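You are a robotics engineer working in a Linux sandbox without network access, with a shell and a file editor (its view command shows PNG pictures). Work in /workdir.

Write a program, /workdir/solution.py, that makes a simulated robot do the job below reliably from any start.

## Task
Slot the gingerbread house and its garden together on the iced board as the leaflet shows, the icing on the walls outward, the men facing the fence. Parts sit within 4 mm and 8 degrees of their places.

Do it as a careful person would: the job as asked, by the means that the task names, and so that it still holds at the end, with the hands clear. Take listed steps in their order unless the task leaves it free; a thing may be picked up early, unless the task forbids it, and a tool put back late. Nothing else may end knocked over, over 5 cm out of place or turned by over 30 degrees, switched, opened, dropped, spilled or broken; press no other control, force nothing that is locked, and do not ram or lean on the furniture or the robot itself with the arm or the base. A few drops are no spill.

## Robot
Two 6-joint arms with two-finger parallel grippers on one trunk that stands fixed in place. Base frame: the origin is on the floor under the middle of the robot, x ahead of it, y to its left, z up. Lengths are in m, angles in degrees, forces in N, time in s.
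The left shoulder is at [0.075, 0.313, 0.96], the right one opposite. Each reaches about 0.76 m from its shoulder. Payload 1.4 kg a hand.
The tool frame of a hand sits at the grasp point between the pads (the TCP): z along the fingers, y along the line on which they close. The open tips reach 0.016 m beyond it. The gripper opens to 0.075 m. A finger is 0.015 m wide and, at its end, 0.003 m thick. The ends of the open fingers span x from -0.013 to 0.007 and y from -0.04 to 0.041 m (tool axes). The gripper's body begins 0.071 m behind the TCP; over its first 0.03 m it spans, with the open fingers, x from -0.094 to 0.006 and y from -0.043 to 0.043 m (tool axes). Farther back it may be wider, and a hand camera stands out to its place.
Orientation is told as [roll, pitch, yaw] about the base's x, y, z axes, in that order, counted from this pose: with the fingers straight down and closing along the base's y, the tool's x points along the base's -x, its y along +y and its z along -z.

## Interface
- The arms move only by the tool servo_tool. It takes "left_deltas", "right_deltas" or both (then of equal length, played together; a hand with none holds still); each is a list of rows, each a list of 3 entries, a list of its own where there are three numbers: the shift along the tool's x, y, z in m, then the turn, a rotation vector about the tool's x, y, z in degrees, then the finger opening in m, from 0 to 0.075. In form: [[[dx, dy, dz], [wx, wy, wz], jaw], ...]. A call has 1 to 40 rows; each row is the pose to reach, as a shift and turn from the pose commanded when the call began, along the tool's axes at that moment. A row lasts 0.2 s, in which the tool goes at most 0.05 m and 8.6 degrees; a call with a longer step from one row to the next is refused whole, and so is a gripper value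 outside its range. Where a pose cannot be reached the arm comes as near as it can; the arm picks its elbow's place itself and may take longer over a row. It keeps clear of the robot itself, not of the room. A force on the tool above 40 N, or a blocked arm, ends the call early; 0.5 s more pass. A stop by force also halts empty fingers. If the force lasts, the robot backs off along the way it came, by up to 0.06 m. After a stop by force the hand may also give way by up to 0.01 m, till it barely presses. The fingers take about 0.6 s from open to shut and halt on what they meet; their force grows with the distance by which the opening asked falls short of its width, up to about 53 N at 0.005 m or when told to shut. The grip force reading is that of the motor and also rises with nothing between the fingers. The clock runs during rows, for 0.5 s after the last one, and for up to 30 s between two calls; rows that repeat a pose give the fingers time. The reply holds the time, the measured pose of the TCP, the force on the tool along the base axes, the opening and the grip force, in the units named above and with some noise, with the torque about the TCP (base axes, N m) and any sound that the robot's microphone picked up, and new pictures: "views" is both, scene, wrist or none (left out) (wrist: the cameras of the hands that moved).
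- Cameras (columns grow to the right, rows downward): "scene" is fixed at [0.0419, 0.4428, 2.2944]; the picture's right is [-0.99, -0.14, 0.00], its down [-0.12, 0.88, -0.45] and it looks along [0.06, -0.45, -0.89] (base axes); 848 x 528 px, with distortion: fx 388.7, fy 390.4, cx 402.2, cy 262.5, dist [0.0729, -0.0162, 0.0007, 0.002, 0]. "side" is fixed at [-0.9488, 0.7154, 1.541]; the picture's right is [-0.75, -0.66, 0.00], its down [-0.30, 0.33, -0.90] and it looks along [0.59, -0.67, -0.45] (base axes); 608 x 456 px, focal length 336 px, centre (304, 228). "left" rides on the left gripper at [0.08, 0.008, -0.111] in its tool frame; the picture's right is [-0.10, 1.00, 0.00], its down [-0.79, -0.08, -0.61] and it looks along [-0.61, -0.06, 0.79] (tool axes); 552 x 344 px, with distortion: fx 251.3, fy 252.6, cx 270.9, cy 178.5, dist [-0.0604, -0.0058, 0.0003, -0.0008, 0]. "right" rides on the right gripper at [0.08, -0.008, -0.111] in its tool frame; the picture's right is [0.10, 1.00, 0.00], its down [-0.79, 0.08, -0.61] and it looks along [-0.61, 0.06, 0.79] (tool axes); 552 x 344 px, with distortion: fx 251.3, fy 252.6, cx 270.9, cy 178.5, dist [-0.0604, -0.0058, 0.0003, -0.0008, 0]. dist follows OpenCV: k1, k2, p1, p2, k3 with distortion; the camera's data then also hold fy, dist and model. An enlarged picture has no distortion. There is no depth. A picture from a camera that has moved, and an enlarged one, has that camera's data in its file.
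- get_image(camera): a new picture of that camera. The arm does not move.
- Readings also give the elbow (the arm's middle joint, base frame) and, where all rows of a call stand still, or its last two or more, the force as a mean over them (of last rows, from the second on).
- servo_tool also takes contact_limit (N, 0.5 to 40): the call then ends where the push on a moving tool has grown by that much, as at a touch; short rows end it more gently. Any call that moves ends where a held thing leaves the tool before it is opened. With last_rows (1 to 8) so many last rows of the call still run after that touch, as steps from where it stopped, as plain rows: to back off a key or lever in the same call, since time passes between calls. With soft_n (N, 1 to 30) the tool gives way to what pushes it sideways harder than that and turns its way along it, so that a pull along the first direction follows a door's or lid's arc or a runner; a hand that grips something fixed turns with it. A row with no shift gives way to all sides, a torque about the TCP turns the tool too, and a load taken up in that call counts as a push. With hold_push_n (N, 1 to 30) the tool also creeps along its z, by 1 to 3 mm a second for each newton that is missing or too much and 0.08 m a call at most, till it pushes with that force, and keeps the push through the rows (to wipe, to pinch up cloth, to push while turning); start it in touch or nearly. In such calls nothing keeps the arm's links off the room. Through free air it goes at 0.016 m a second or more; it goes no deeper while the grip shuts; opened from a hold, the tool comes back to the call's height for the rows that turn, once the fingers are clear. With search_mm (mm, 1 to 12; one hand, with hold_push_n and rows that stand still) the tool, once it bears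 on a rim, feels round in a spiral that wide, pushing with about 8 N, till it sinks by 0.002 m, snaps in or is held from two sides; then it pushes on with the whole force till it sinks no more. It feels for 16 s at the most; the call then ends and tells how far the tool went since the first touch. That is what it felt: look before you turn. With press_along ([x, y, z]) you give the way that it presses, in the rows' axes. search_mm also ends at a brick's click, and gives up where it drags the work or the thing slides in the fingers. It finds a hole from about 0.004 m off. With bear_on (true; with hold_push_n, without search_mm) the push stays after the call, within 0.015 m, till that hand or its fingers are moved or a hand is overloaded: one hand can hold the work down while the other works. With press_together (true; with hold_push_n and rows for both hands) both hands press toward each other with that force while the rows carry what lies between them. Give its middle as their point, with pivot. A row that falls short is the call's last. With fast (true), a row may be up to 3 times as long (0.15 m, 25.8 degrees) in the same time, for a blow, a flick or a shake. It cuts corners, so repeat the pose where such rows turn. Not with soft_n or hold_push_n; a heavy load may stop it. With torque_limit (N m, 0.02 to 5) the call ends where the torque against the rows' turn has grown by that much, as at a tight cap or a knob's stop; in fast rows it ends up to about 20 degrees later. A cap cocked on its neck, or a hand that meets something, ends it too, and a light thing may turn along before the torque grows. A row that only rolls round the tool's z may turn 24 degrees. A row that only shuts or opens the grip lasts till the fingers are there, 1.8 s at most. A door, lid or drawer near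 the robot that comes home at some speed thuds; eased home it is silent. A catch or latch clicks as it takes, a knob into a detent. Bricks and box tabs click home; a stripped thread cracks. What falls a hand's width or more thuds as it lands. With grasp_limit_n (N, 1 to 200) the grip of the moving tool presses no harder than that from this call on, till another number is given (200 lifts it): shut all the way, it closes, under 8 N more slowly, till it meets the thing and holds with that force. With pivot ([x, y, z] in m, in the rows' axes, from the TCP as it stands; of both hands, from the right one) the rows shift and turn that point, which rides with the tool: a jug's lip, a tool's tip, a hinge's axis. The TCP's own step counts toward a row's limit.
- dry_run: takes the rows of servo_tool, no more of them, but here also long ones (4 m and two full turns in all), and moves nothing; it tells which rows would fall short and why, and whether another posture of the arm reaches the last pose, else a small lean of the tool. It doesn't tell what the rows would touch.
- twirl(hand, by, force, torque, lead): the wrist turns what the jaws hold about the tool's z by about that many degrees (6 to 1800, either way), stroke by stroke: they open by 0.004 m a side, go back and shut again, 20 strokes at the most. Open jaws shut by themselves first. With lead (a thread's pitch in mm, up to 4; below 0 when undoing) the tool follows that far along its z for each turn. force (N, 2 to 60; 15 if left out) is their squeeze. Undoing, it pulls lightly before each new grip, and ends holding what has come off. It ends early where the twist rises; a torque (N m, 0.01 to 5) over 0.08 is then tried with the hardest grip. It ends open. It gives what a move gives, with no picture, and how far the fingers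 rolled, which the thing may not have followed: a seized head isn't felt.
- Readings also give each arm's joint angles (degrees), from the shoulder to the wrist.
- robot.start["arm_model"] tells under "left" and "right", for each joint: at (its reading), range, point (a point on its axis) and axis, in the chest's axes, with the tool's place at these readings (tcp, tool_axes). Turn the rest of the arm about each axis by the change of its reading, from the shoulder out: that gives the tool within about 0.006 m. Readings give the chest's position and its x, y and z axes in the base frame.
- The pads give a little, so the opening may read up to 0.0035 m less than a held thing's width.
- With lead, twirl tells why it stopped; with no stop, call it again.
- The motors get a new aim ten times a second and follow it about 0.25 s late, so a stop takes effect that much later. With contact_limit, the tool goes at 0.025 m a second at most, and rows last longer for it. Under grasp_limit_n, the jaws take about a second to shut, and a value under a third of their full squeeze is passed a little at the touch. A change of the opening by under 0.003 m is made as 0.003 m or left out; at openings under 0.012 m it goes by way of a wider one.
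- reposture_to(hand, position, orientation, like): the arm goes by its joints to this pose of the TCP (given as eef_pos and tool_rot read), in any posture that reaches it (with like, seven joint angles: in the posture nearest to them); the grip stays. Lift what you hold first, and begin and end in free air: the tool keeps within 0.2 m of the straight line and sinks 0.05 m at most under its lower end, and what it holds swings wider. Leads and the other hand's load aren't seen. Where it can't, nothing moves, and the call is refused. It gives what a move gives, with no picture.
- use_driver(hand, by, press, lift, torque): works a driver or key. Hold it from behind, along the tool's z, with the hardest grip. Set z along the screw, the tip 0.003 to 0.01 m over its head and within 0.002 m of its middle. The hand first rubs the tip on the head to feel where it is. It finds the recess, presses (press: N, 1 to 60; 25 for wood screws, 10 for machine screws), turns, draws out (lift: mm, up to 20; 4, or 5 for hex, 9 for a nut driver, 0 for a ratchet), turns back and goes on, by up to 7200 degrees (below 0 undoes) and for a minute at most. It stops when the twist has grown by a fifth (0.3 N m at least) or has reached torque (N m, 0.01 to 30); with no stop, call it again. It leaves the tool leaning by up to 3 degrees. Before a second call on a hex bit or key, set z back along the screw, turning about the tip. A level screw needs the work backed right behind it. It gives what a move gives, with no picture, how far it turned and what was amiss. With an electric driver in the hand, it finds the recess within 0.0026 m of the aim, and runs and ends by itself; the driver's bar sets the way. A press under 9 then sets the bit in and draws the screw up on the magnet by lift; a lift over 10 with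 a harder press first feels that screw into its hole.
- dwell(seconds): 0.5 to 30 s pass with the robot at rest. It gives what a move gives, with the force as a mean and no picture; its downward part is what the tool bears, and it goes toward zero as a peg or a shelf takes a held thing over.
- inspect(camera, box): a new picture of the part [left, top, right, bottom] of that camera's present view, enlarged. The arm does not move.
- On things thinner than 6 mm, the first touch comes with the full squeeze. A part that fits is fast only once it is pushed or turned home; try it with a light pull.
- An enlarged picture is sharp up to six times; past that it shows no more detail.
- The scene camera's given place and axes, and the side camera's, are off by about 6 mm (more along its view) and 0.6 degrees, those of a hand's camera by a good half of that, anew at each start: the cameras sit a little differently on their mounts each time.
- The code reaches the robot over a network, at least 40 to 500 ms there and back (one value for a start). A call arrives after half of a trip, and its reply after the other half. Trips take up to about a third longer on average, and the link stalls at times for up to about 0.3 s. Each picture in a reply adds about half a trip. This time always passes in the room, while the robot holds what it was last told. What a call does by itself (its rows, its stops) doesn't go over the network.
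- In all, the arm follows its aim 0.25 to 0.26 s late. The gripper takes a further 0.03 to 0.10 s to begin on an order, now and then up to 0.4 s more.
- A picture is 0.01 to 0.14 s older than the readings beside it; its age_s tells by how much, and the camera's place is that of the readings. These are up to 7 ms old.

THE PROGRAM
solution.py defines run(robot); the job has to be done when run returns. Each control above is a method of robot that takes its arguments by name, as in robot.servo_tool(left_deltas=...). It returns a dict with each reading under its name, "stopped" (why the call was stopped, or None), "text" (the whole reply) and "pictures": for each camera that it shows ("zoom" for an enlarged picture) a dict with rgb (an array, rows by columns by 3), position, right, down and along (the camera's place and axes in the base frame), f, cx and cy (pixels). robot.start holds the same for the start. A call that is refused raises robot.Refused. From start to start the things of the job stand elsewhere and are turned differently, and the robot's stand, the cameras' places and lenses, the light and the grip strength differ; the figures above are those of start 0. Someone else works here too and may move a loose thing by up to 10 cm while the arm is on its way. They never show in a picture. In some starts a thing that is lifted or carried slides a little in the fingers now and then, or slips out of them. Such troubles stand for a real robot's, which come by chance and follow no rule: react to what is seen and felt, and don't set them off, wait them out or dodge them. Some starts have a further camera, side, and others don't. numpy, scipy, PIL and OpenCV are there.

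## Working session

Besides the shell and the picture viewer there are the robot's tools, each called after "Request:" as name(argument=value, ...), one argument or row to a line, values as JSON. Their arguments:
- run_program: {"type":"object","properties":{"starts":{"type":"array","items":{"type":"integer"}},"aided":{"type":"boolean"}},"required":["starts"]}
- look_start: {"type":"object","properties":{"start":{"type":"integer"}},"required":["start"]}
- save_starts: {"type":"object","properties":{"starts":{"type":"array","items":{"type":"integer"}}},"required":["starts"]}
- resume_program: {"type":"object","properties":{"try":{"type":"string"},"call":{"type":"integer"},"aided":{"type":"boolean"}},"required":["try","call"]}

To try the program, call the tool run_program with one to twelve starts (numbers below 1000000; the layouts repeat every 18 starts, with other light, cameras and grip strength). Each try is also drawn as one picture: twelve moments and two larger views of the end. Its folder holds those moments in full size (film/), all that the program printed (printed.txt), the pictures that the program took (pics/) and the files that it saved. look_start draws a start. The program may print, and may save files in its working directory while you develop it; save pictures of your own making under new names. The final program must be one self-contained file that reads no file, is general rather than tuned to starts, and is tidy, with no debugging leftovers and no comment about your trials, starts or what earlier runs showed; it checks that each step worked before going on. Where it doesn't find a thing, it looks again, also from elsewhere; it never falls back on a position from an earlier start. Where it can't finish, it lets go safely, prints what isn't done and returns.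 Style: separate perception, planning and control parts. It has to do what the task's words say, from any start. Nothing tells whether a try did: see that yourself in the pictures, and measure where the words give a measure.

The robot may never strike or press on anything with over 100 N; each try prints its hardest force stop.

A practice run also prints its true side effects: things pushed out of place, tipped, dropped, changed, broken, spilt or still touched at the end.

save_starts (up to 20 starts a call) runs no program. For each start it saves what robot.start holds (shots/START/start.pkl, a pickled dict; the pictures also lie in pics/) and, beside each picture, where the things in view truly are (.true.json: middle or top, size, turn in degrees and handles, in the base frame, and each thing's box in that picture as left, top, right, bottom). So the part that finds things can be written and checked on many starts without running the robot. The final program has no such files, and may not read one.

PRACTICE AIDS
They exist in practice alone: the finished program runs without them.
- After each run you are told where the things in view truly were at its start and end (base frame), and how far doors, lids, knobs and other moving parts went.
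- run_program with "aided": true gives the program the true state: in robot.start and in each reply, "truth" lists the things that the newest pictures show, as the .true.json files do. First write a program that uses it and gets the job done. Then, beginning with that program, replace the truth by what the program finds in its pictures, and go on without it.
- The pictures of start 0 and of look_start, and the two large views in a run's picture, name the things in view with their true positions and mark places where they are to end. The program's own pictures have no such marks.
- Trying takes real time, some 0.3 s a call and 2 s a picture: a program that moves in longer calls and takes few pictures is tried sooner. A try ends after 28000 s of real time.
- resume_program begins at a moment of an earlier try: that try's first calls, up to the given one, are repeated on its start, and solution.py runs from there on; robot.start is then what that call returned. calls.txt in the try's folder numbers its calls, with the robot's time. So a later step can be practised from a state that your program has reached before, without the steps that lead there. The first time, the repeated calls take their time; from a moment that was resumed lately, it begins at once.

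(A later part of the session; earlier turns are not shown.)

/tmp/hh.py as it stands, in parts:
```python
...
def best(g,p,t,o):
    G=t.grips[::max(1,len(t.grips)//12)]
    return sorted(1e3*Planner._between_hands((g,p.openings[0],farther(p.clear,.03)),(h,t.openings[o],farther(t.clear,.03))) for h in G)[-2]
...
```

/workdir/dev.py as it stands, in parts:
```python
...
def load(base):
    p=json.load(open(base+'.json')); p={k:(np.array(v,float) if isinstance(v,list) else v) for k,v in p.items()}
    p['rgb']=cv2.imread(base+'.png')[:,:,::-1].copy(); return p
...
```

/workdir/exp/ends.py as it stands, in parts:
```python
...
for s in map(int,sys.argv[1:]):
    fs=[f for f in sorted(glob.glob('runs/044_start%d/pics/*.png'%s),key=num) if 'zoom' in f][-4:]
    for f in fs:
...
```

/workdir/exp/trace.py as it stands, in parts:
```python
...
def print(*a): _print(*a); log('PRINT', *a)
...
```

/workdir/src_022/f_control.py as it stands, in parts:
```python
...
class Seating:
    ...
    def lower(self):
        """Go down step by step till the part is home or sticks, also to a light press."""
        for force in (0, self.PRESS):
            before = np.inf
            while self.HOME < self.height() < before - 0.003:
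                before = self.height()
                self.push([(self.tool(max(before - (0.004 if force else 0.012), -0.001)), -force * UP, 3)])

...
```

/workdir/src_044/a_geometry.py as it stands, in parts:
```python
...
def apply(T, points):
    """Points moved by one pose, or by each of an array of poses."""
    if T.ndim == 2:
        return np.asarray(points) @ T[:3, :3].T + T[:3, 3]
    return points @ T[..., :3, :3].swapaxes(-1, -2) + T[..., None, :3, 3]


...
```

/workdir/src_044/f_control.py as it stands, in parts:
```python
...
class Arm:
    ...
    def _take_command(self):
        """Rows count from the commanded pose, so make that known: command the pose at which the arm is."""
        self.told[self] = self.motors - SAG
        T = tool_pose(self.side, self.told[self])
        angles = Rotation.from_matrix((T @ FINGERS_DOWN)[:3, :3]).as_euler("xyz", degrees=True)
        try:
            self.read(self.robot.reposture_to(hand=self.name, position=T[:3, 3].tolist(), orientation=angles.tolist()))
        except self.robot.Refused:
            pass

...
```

View /workdir/v/a.png

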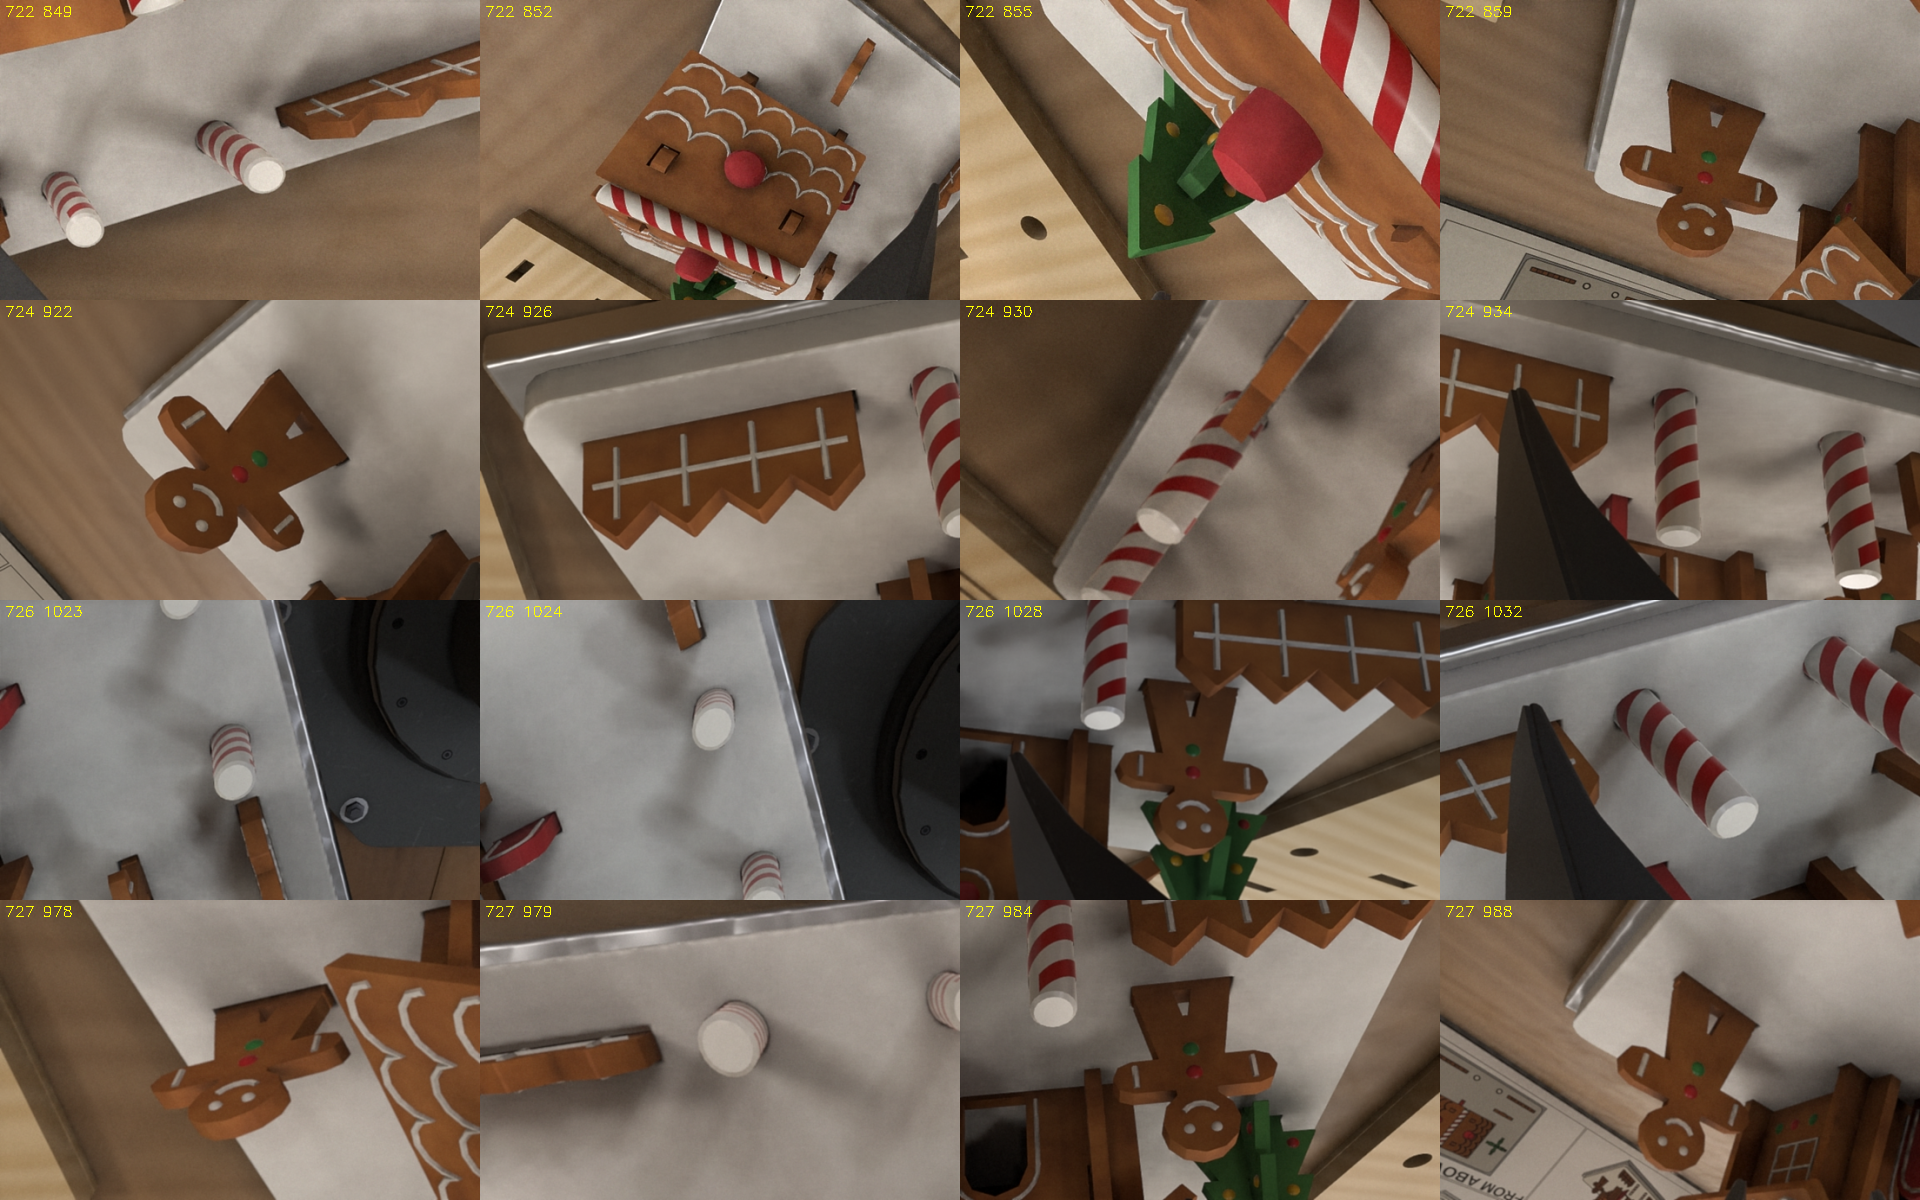

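```bash
cd /workdir && cat > exp/ridge.py <<'E'
import glob,json,cv2,numpy as np,sys
B={722:(367,-2,-73),724:(363,18,-75),726:(380,-46,-68),727:(370,-33,-74),728:(359,26,-74),731:(374,-17,-72),732:(377,-21,-71),733:(358,-92,-69),734:(369,-25,-75),735:(368,32,-69),736:(371,41,-72),737:(356,-21,-73)}
num=lambda f:int(f.split('/')[-1].split('_')[0])
ims=[]
for s,(x,y,a) in B.items():
    a=np.radians(a); ey=np.array([-np.sin(a),np.cos(a),0]); o=np.array([x/1e3,y/1e3,.888])
    P=np.array([o+ey*t for t in (-.02,.04,.10)])
    fs=sorted(glob.glob('runs/044_start%d/pics/*.png'%s),key=num); last=num(fs[-1]); best=None
    for f in fs[::-1]:
        if last-num(f)>120: break
        try: c=json.load(open(f[:-3]+'json'))
        except Exception: continue
        R=np.array([c['right'],c['down'],c['along']]); q=(P-c['position'])@R.T
        if (q[:,2]<.03).any(): continue
        uv=q[:,:2]/q[:,2:]*c['f']+(c['cx'],c['cy']); i=cv2.imread(f); h,w=i.shape[:2]
        if (uv<0).any() or (uv[:,0]>w).any() or (uv[:,1]>h).any(): continue
        L=np.linalg.norm(uv[0]-uv[2]); d=P[1]-c['position']; d/=np.linalg.norm(d)
        sc=min(L,330)*(-d[2])
        if best is None or sc>best[0]: best=(sc,f,uv,i)
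    sc,f,uv,i=best
    d=uv[2]-uv[0]; ang=np.degrees(np.arctan2(d[1],d[0])); m=(uv[0]+uv[2])/2
    M=cv2.getRotationMatrix2D(tuple(map(float,m)),ang,360/np.linalg.norm(d)); M[:,2]+=(240,170)-m
    i=cv2.warpAffine(i,M,(480,340),flags=cv2.INTER_CUBIC)
    cv2.putText(i,'%d %d/%d'%(s,num(f),last),(4,16),0,.5,(0,255,255),1); ims.append(i)
cv2.imwrite('v/a.png',np.vstack([np.hstack(ims[r:r+4]) for r in range(0,len(ims),4)]))
E
python exp/ridge.py
```

```text
(no output)
```

View /workdir/v/a.png

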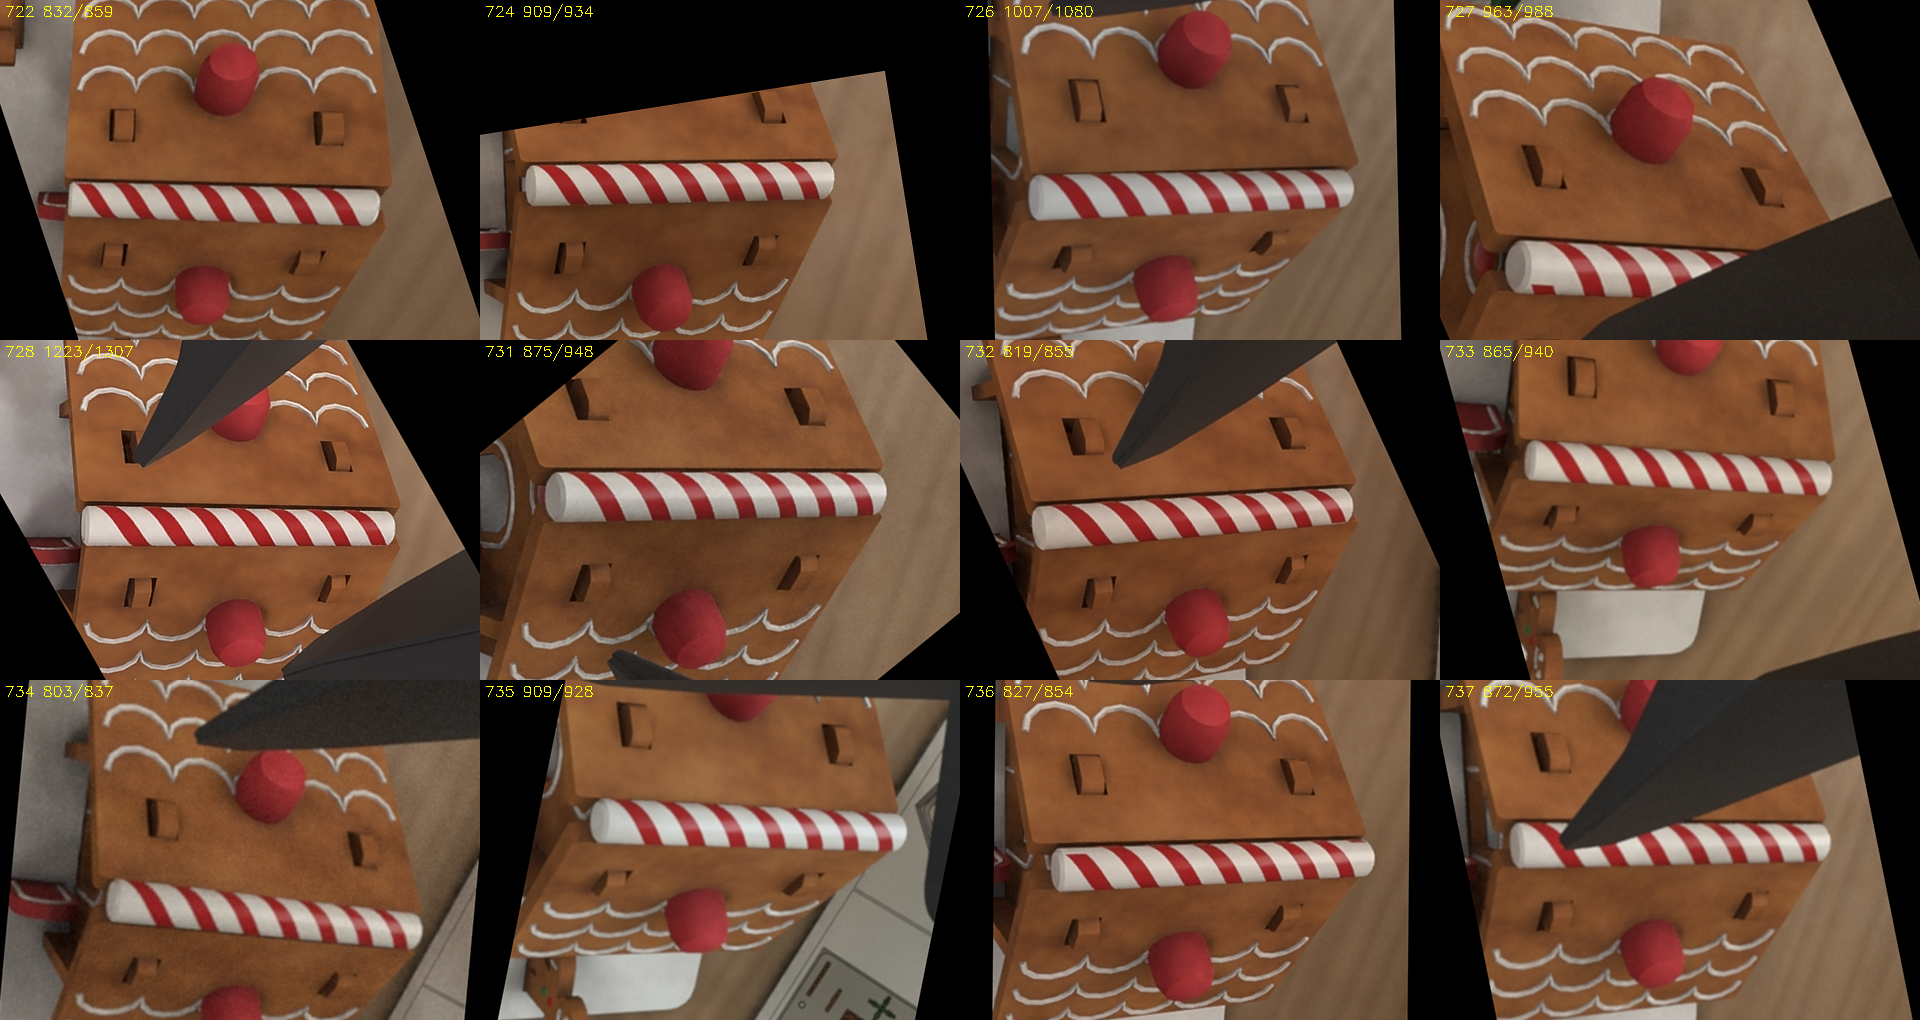

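```bash
cd /workdir && diff solution.py runs/044_start737/solution.py && echo identical; grep -nE "^(import|from) |open\(|imwrite|imread|pickle|truth|print\(|TODO|debug|trace|[Ss]tart [0-9]|trial" solution.py; grep -n -i "door" src/b_kit.py | head -20; sed -n 178,200p src/b_kit.py; sed -n 284,293p src/b_kit.py; grep -n "ROOF\b\|STICK" src/b_kit.py | head; cat runs/044_start736/pics/827_zoom.json; cp runs/044_start736/pics/827_zoom.png v/b.png
```

```text
identical
6:import collections
7:import copy
8:import functools
9:import itertools
11:import cv2
12:import numpy as np
13:from scipy.spatial import KDTree
14:from scipy.spatial.transform import Rotation
1072:            trials = np.vstack([mean, mean + random.standard_normal((300, len(cloud))) @ cloud])
1074:            for node, steps in zip(nodes, np.split(trials * scale, len(nodes), axis=1)):
1078:            scores = self.score(np.linalg.inv(eye) @ root, size) - 0.002 * dot(trials, trials)
1079:            elite = trials[np.argsort(-scores)[:25]]
1107:        poses = [inverse(self._slab_pose(trial, slab)) @ tool_pose(arm.side, arm.links + trial[self.rows[arm]])
1108:                 for trial in np.vstack([state, state + 1e-5 * np.eye(len(state))])]
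2438:                print(f"{what}: {setback}")
2942:    print("Not done: " + ", ".join(part.name for part in undone) if undone else "All parts are in their places.")
52:DOOR_GABLE = gable([mirrored([(12, 12), *arc(0, 47, 12, 0, 90, 4)[:-1], (0, 59)])])
55:DOOR = biscuit([(11.5, 0), (12.5, 2), *arc(0, 44.5, 12.5, 0, 90, 5)[:-1], (0, 57)], colour=RED)
277:               EDGES_FIRST, leans=(3.5, 7.5, 11.5), upright=1.75) for shape in (DOOR_GABLE, WINDOW_GABLE)),
281:        Kind(DOOR, Pinch(DOOR, [(0, 52), (-5, 52), (5, 52), (-9, 50), (9, 50)]),
282:             by_edges(DOOR, 25, (0, 36), (0, 12)) + by_edges(DOOR, 57, (0, 28.5), across=90),
314:    gables = [Part("door gable", kinds[DOOR_GABLE], "left", (0, 0, foot), placed(0, 4, foot)),
318:    door = Part("door", kinds[DOOR], "left", (70, -115, foot), placed(19, -17, foot, 90))
320:                  [*walls, door])]
326:        door,

    pinch: how it is held to put it in; edges: how it is picked up if it lies flat. turns, rolls: turns about its z
    and its x that leave it as it was. It comes down along its z: it is clear of everything `rise` above its place,
    and meets its opening `entry` above it, at one of the `slants`. Where it sticks, it is tried at the `pecks` (x, y)
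    beside that. pegged: it goes over pegs. presses: the forces to try if it is a tight fit. joint: the point at which
    it meets the parts under it. play: the spread of its pose when it is in its place. leans: how far it may lean once
    it has tipped in its slot, and upright: how far it may be left leaning. ridge: the axis along which it shifts when
    the gables under it have tipped. stances: the roll and pitch at which it may lie about, the flat one first.
    """

    def __init__(self, shape, pinch, edges=(), slants=(Slant(),), turns=(0,), rolls=(0,), rise=22, entry=SLOT_DEPTH,
                 pecks=(), pegged=False, presses=(), joint=(0, 0, 34), play=((0.5, 0.5, 0.4), (2, 0.4, 0.5)),
                 leans=(6, 12), upright=6, ridge=None,
                 stances=((90, 0), (0, 0), (22, 0), (45, 0), (68, 0), (108, 0), (0, 90))):
        self.shape, self.pinch, self.slants, self.pegged, self.ridge = shape, pinch, slants, pegged, ridge
        self.pinches = [pinch, *(by_faces(shape) if pinch.thin else ()), *edges]
        self.rise, self.entry, self.joint = rise * MM, entry * MM, np.array(joint) * MM
        self.pecks = np.array([(x, y, 0) for x, y in ((0, 0), *pecks)]) * MM
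        self.play, self.leans, self.upright, self.presses = spread(*play), np.array(leans) * DEG, upright * DEG, presses
        self.turns = np.array([pose(yaw=turn * DEG, roll=roll * DEG) for turn in turns for roll in rolls])
        corners = box_points(shape.box[0], [*shape.box[1, :2], shape.box[0, 2]], 1)
        self.foot = np.array([(ROOF_HOLE, y, 0) for y in (-36, 36)]) * MM if pegged else corners
        self.one_sided = len(turns) == 1 and shape is not ROOF
        Kind(ROOF, Pinch(ROOF, [(KNOB, 23)], 20, 13, headings=any_way, tilt=40, slip=((4, 0.7, 4), (2, 4, 3))),
             rise=24, entry=10, pegged=True, joint=(ROOF_HOLE, 0, 8), play=((1.2, 2.5, 0.8), (0.7, 1.2, 0.8)),
             leans=(), ridge=y_axis, stances=((0, 0), (22, 0), (-22, 0), (0, 22), (0, -22))),
        Kind(RIDGE_STICK,
             Pinch(RIDGE_STICK, [(x, 0) for x in (0, -18, 18, -37, 37, -44, 44)], 12, tilt=40, room=-2.5, tips=5),
             turns=either_way, rolls=(0, -10, 10, -20, 20), rise=20, entry=4, joint=(0, 0, 0),
             play=((3, 1, 1), (0, 1, 1)), leans=(), ridge=x_axis, stances=((0, 0), (0, 16))),
        Kind(SHORT_TREE, Pinch(SHORT_TREE, [(0, 48), (-17, 42), (17, 42)]),
             by_edges(SHORT_TREE, 56, (0, 21)) + by_edges(SHORT_TREE, 28, (0, 8)) + by_edges(SHORT_TREE, 45.6, (0, 43)),
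             corners_first(13), either_way, upright=3),
64:RIDGE_STICK = Shape(Prism(arc(0, 0, 6), [], "x", -50, 50, CANDY))
67:ROOF = Shape(Prism(rectangle(0, 0, 86, 112), [rectangle(ROOF_HOLE, y, 14.3, 9.2) for y in (-36, 36)], "z", 0, THICK,
200:        self.one_sided = len(turns) == 1 and shape is not ROOF
233:        self.lies, self.candy = self.shape in (ROOF, RIDGE_STICK), self.shape in (POST, RIDGE_STICK)
284:        Kind(ROOF, Pinch(ROOF, [(KNOB, 23)], 20, 13, headings=any_way, tilt=40, slip=((4, 0.7, 4), (2, 4, 3))),
287:        Kind(RIDGE_STICK,
288:             Pinch(RIDGE_STICK, [(x, 0) for x in (0, -18, 18, -37, 37, -44, 44)], 12, tilt=40, room=-2.5, tips=5),
319:    roofs = [Part("left roof", kinds[ROOF], "left", (0, -190, 0, 0), placed(0, 40, 0, 180) @ slope, gables,
321:    roofs += [Part("right roof", kinds[ROOF], "right", (0, -190, 0, 0), placed(0, 40) @ slope, roofs[:1])]
328:        Part("ridge stick", kinds[RIDGE_STICK], "right", (115, -195, 6, 90), placed(0, 40, APEX + foot + 7, 90), roofs),
{"position": [0.2911, 0.0556, 1.088], "right": [-0.2696, 0.9347, -0.2314], "down": [0.8244, 0.3483, 0.4462], "along": [0.4977, -0.0705, -0.8645], "f": 653.0, "cx": 252.3, "cy": 169.4, "age_s": 0.128}
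```

View /workdir/v/b.png

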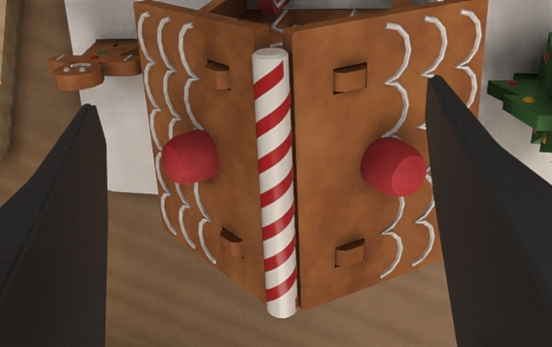

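```bash
cd /workdir && sed -n 1,80p src/b_kit.py | grep -nE "APEX|THICK|ROOF_HOLE|PITCH" | head; sed -n 306,330p src/b_kit.py; grep -n "def \|^class " src/g_job.py; python - <<'E'
import cv2,numpy as np
i=cv2.imread('v/b.png')
a=cv2.resize(i[10:100,200:380],None,fx=6,fy=6,interpolation=cv2.INTER_CUBIC); b=cv2.resize(i[235:325,200:380],None,fx=6,fy=6,interpolation=cv2.INTER_CUBIC)
cv2.imwrite('v/a.png',np.vstack([a,b]))
E
```

```text
11:THICK = 7.0
14:ROOF_PITCH = 40 * DEG
15:APEX = 125.0
31:    return Shape(Prism(mirrored(half), holes, "y", -THICK / 2, THICK / 2, colour))
36:    cos, sin = np.cos(ROOF_PITCH), np.sin(ROOF_PITCH)
37:    return down * cos + out * sin, APEX - down * sin + out * cos
43:                    *peg, (0, APEX)], holes)
66:ROOF_HOLE, KNOB = -20.0, -5.0
67:ROOF = Shape(Prism(rectangle(0, 0, 86, 112), [rectangle(ROOF_HOLE, y, 14.3, 9.2) for y in (-36, 36)], "z", 0, THICK,
69:             Prism(arc(KNOB, 0, 10), [], "z", THICK, 20, RED), Prism(arc(KNOB, 0, 8), [], "z", 20, 23, RED))
             play=((0.5, 0.5, 1), (2.5, 2.5, 0)), leans=(), presses=(5, 8, 11, 14))]
    return {kind.shape: kind for kind in kinds}


def kit_parts():
    """All parts, in the order in which the leaflet puts them together."""
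    kinds, foot = kit_kinds(), -SLOT_DEPTH
    slope = placed(0, 0, APEX + foot) @ pose(pitch=ROOF_PITCH) @ placed(24.5 - ROOF_HOLE, 0)
    gables = [Part("door gable", kinds[DOOR_GABLE], "left", (0, 0, foot), placed(0, 4, foot)),
              Part("window gable", kinds[WINDOW_GABLE], "right", (0, 0, foot), placed(0, 76, foot, 180))]
    walls = [Part("left wall", kinds[WALL], "left", (0, -60, foot), placed(-40, 40, 0, -90), gables),
             Part("right wall", kinds[WALL], "right", (0, -60, foot), placed(40, 40, 0, 90), gables)]
    door = Part("door", kinds[DOOR], "left", (70, -115, foot), placed(19, -17, foot, 90))
    roofs = [Part("left roof", kinds[ROOF], "left", (0, -190, 0, 0), placed(0, 40, 0, 180) @ slope, gables,
                  [*walls, door])]
    roofs += [Part("right roof", kinds[ROOF], "right", (0, -190, 0, 0), placed(0, 40) @ slope, roofs[:1])]
    trunk = Part("short tree", kinds[SHORT_TREE], "left", (115, 0, foot), placed(-108, 35, foot))
    return [
        *gables,
        *walls,
        door,
        *roofs,
        Part("ridge stick", kinds[RIDGE_STICK], "right", (115, -195, 6, 90), placed(0, 40, APEX + foot + 7, 90), roofs),
        trunk,
        Part("tall tree", kinds[TALL_TREE], "right", (115, 0, foot), placed(-108, 35, 0, 90), [trunk]),
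15:class Builder:
18:    def __init__(self, robot):
28:    def move(self, arm, joints):
33:    def park(self, arm):
38:    def travel(self, arm, joints):
43:    def recover(self):
54:    def persist(self, what, step, tries):
69:    def look_for(self, arm, points, distance, found, tries, used=(), **wishes):
79:    def find_slab(self, arm, slab, reach=0.135, turn=36 * DEG):
85:    def spot(self, arm, part, centre):
96:        def again():
103:    def find(self, part):
119:                def found():
126:    def first_look(self):
135:    def survey(self):
150:    def approach(self, arm, slab, target, clear):
166:    def slide(self, slab, way):
194:    def arrange(self, slab, slack=0.022):
201:    def restore(self, rack):
210:    def grasp(self, part, grip, firmly=True):
217:        def approach():
243:    def make_room(self, part):
258:    def pick_up(self, part, goals):
266:    def watch(self, arm, later):
279:    def align(self, arm, watcher, slab):
284:    def show(self, arm):
289:    def hand_over(self, giver, goals):
304:    def get_hold(self, part, slab, place):
318:    def fetch(self, part, slab, place):
334:    def bring_over(self, seating):
351:    def work_in(self, seating, watcher):
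368:    def carry(self, part, slab, place):
380:    def let_go(self, seating, past=OVERSHOOT):
392:    def lay(self, part, rack, place):
398:    def lay_over(self, arm, goals):
407:    def stow(self, part):
415:    def put_down(self, arm):
425:    def empty_hands(self, keep=None):
434:    def uncover(self, part):
443:    def examine(self, part):
447:        def settled():
459:    def straighten(self, part):
472:    def confirm(self, arm):
477:    def review(self):
490:    def put_in(self, part):
505:    def advance(self, part):
526:    def due(self):
530:    def work_through(self):
541:    def build(self):
554:    def tidy_up(self):
564:def run(robot):
```

View /workdir/v/a.png

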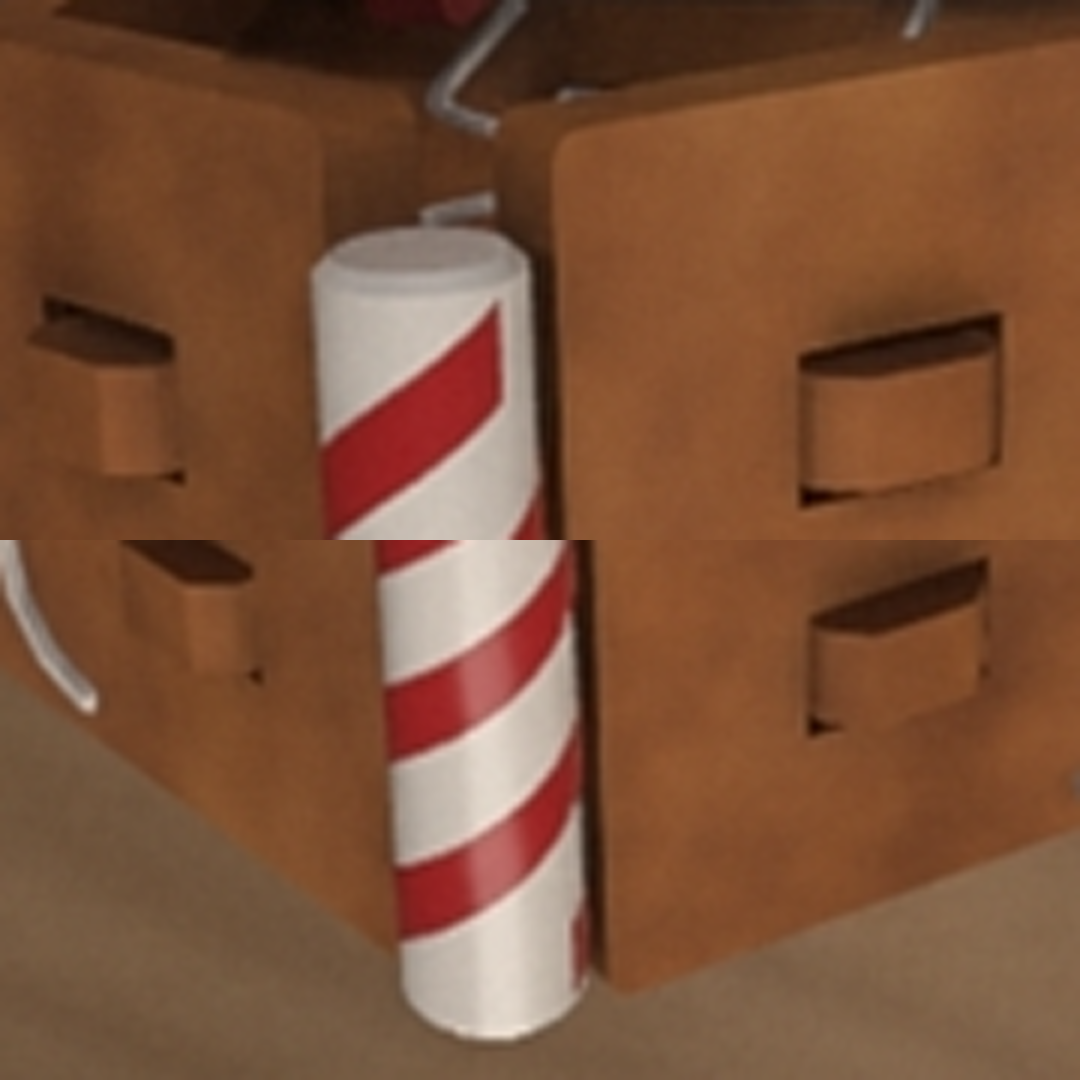

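```bash
cd /workdir && python - <<'E'
import json,glob
for f in glob.glob('shots/*/pics/*.true.json')[:200]:
    t=json.load(open(f)); t=t if isinstance(t,list) else t.get('things',t)
    for o in t:
        if 'roof' in str(o) and '/0/' in f and 'scene' in f: print(f,o)
        if 'long' in str(o).lower(): print(f,o)
E
cat > exp/pnp.py <<'E'
import numpy as np,json
from scipy.optimize import least_squares
from scipy.spatial.transform import Rotation as Rt
c,s=np.cos(np.radians(40)),np.sin(np.radians(40))
def roof(side,down,y,out=7): return np.array([side*(down*c+out*s),y,-down*s+out*c])
top=lambda x,y:(200+(x+.5)/6-.5,10+(y+.5)/6-.5); bot=lambda x,y:(200+(x+.5)/6-.5,235+(y-540+.5)/6-.5)
pts=[(roof(-1,1.5,-56),top(553,130)),(roof(1,1.5,-56),top(322,120)),(roof(-1,1.5,56),bot(608,1000)),
(roof(-1,17.35,-40.6),top(798,355)),(roof(-1,31.65,-40.6),top(1003,313)),(roof(-1,17.35,-31.4),top(802,507)),(roof(-1,31.65,-31.4),top(1000,465)),
(roof(-1,17.35,40.6),bot(809,738)),(roof(-1,31.65,31.4),bot(990,558)),(roof(1,31.65,-40.6),top(42,295)),(roof(1,17.35,-31.4),top(187,485)),(roof(1,17.35,40.6),bot(262,686)),(roof(1,87.5,-56),(135,1))]
P=np.array([p for p,_ in pts]); U=np.array([u for _,u in pts]); cam=json.load(open('runs/044_start736/pics/827_zoom.json'))
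def pr(x,P): q=Rt.from_rotvec(x[:3]).apply(P-x[3:]); return q[...,:2]/q[...,2:]*cam['f']+(cam['cx'],cam['cy'])
Rb=Rt.from_euler('z',-72,degrees=True).as_matrix(); R=np.array([cam['right'],cam['down'],cam['along']])@Rb
o=np.array([371,41,0])+Rb@[0,40,764+125-18]
x0=np.r_[Rt.from_matrix(R).as_rotvec(),Rb.T@(np.array(cam['position'])*1e3-o)]
r=least_squares(lambda x:(pr(x,P)-U).ravel(),x0); print(np.round(r.fun,1),np.round(r.x-x0,3))
for z in (6,7,8):
  print(z,[np.round(least_squares(lambda p:pr(r.x,np.array([p[0],p[1],z]))-u,[0,0]).x,1) for u in (top(422,252),top(422,268),bot(495,985))], np.round(least_squares(lambda p:pr(r.x,np.array([p[0],p[1],z+6]))-bot(495,1040),[0,0]).x,1), np.round(least_squares(lambda p:pr(r.x,np.array([p[0],p[1],z+6]))-top(415,295),[0,0]).x,1))
E
python exp/pnp.py; grep -n "SLOT_DEPTH =" src/b_kit.py
```

```text
shots/0/pics/000_scene.true.json {'name': 'gingerbread roof', 'centre': [0.374, 0.375, 0.769], 'size': [0.086, 0.112, 0.025], 'yaw': -90.0, 'tilt': 0, 'foot_top_z': [0.757, 0.782], 'box': [297, 411, 333, 438]}
shots/0/pics/000_scene.true.json {'name': 'gingerbread roof', 'centre': [0.322, -0.351, 0.769], 'size': [0.086, 0.112, 0.025], 'yaw': 27.0, 'tilt': 0, 'foot_top_z': [0.757, 0.782], 'box': [354, 239, 379, 267]}
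[-2.3 -0.6  2.   1.1 -1.3  1.1 -0.9 -0.6 -0.3 -1.1 -1.4 -0.3 -0.2 -1.2
 -1.1  0.1 -0.8 -0.   2.5  0.6  2.2  1.4  2.6  1.5 -1.  -2. ] [-4.300e-02  2.000e-03  3.200e-02 -7.292e+00  5.043e+00 -7.820e+00]
6 [array([  0.8, -49.5]), array([  0.8, -48.6]), array([ 1. , 53.9])] [-0.2 53.5] [ -0.1 -48.9]
7 [array([  0.5, -49.8]), array([  0.6, -48.9]), array([ 0.8, 53.1])] [-0.4 52.7] [ -0.4 -49.2]
8 [array([  0.3, -50.1]), array([  0.3, -49.2]), array([ 0.5, 52.3])] [-0.7 51.9] [ -0.6 -49.5]
13:SLOT_DEPTH = 12.0
```

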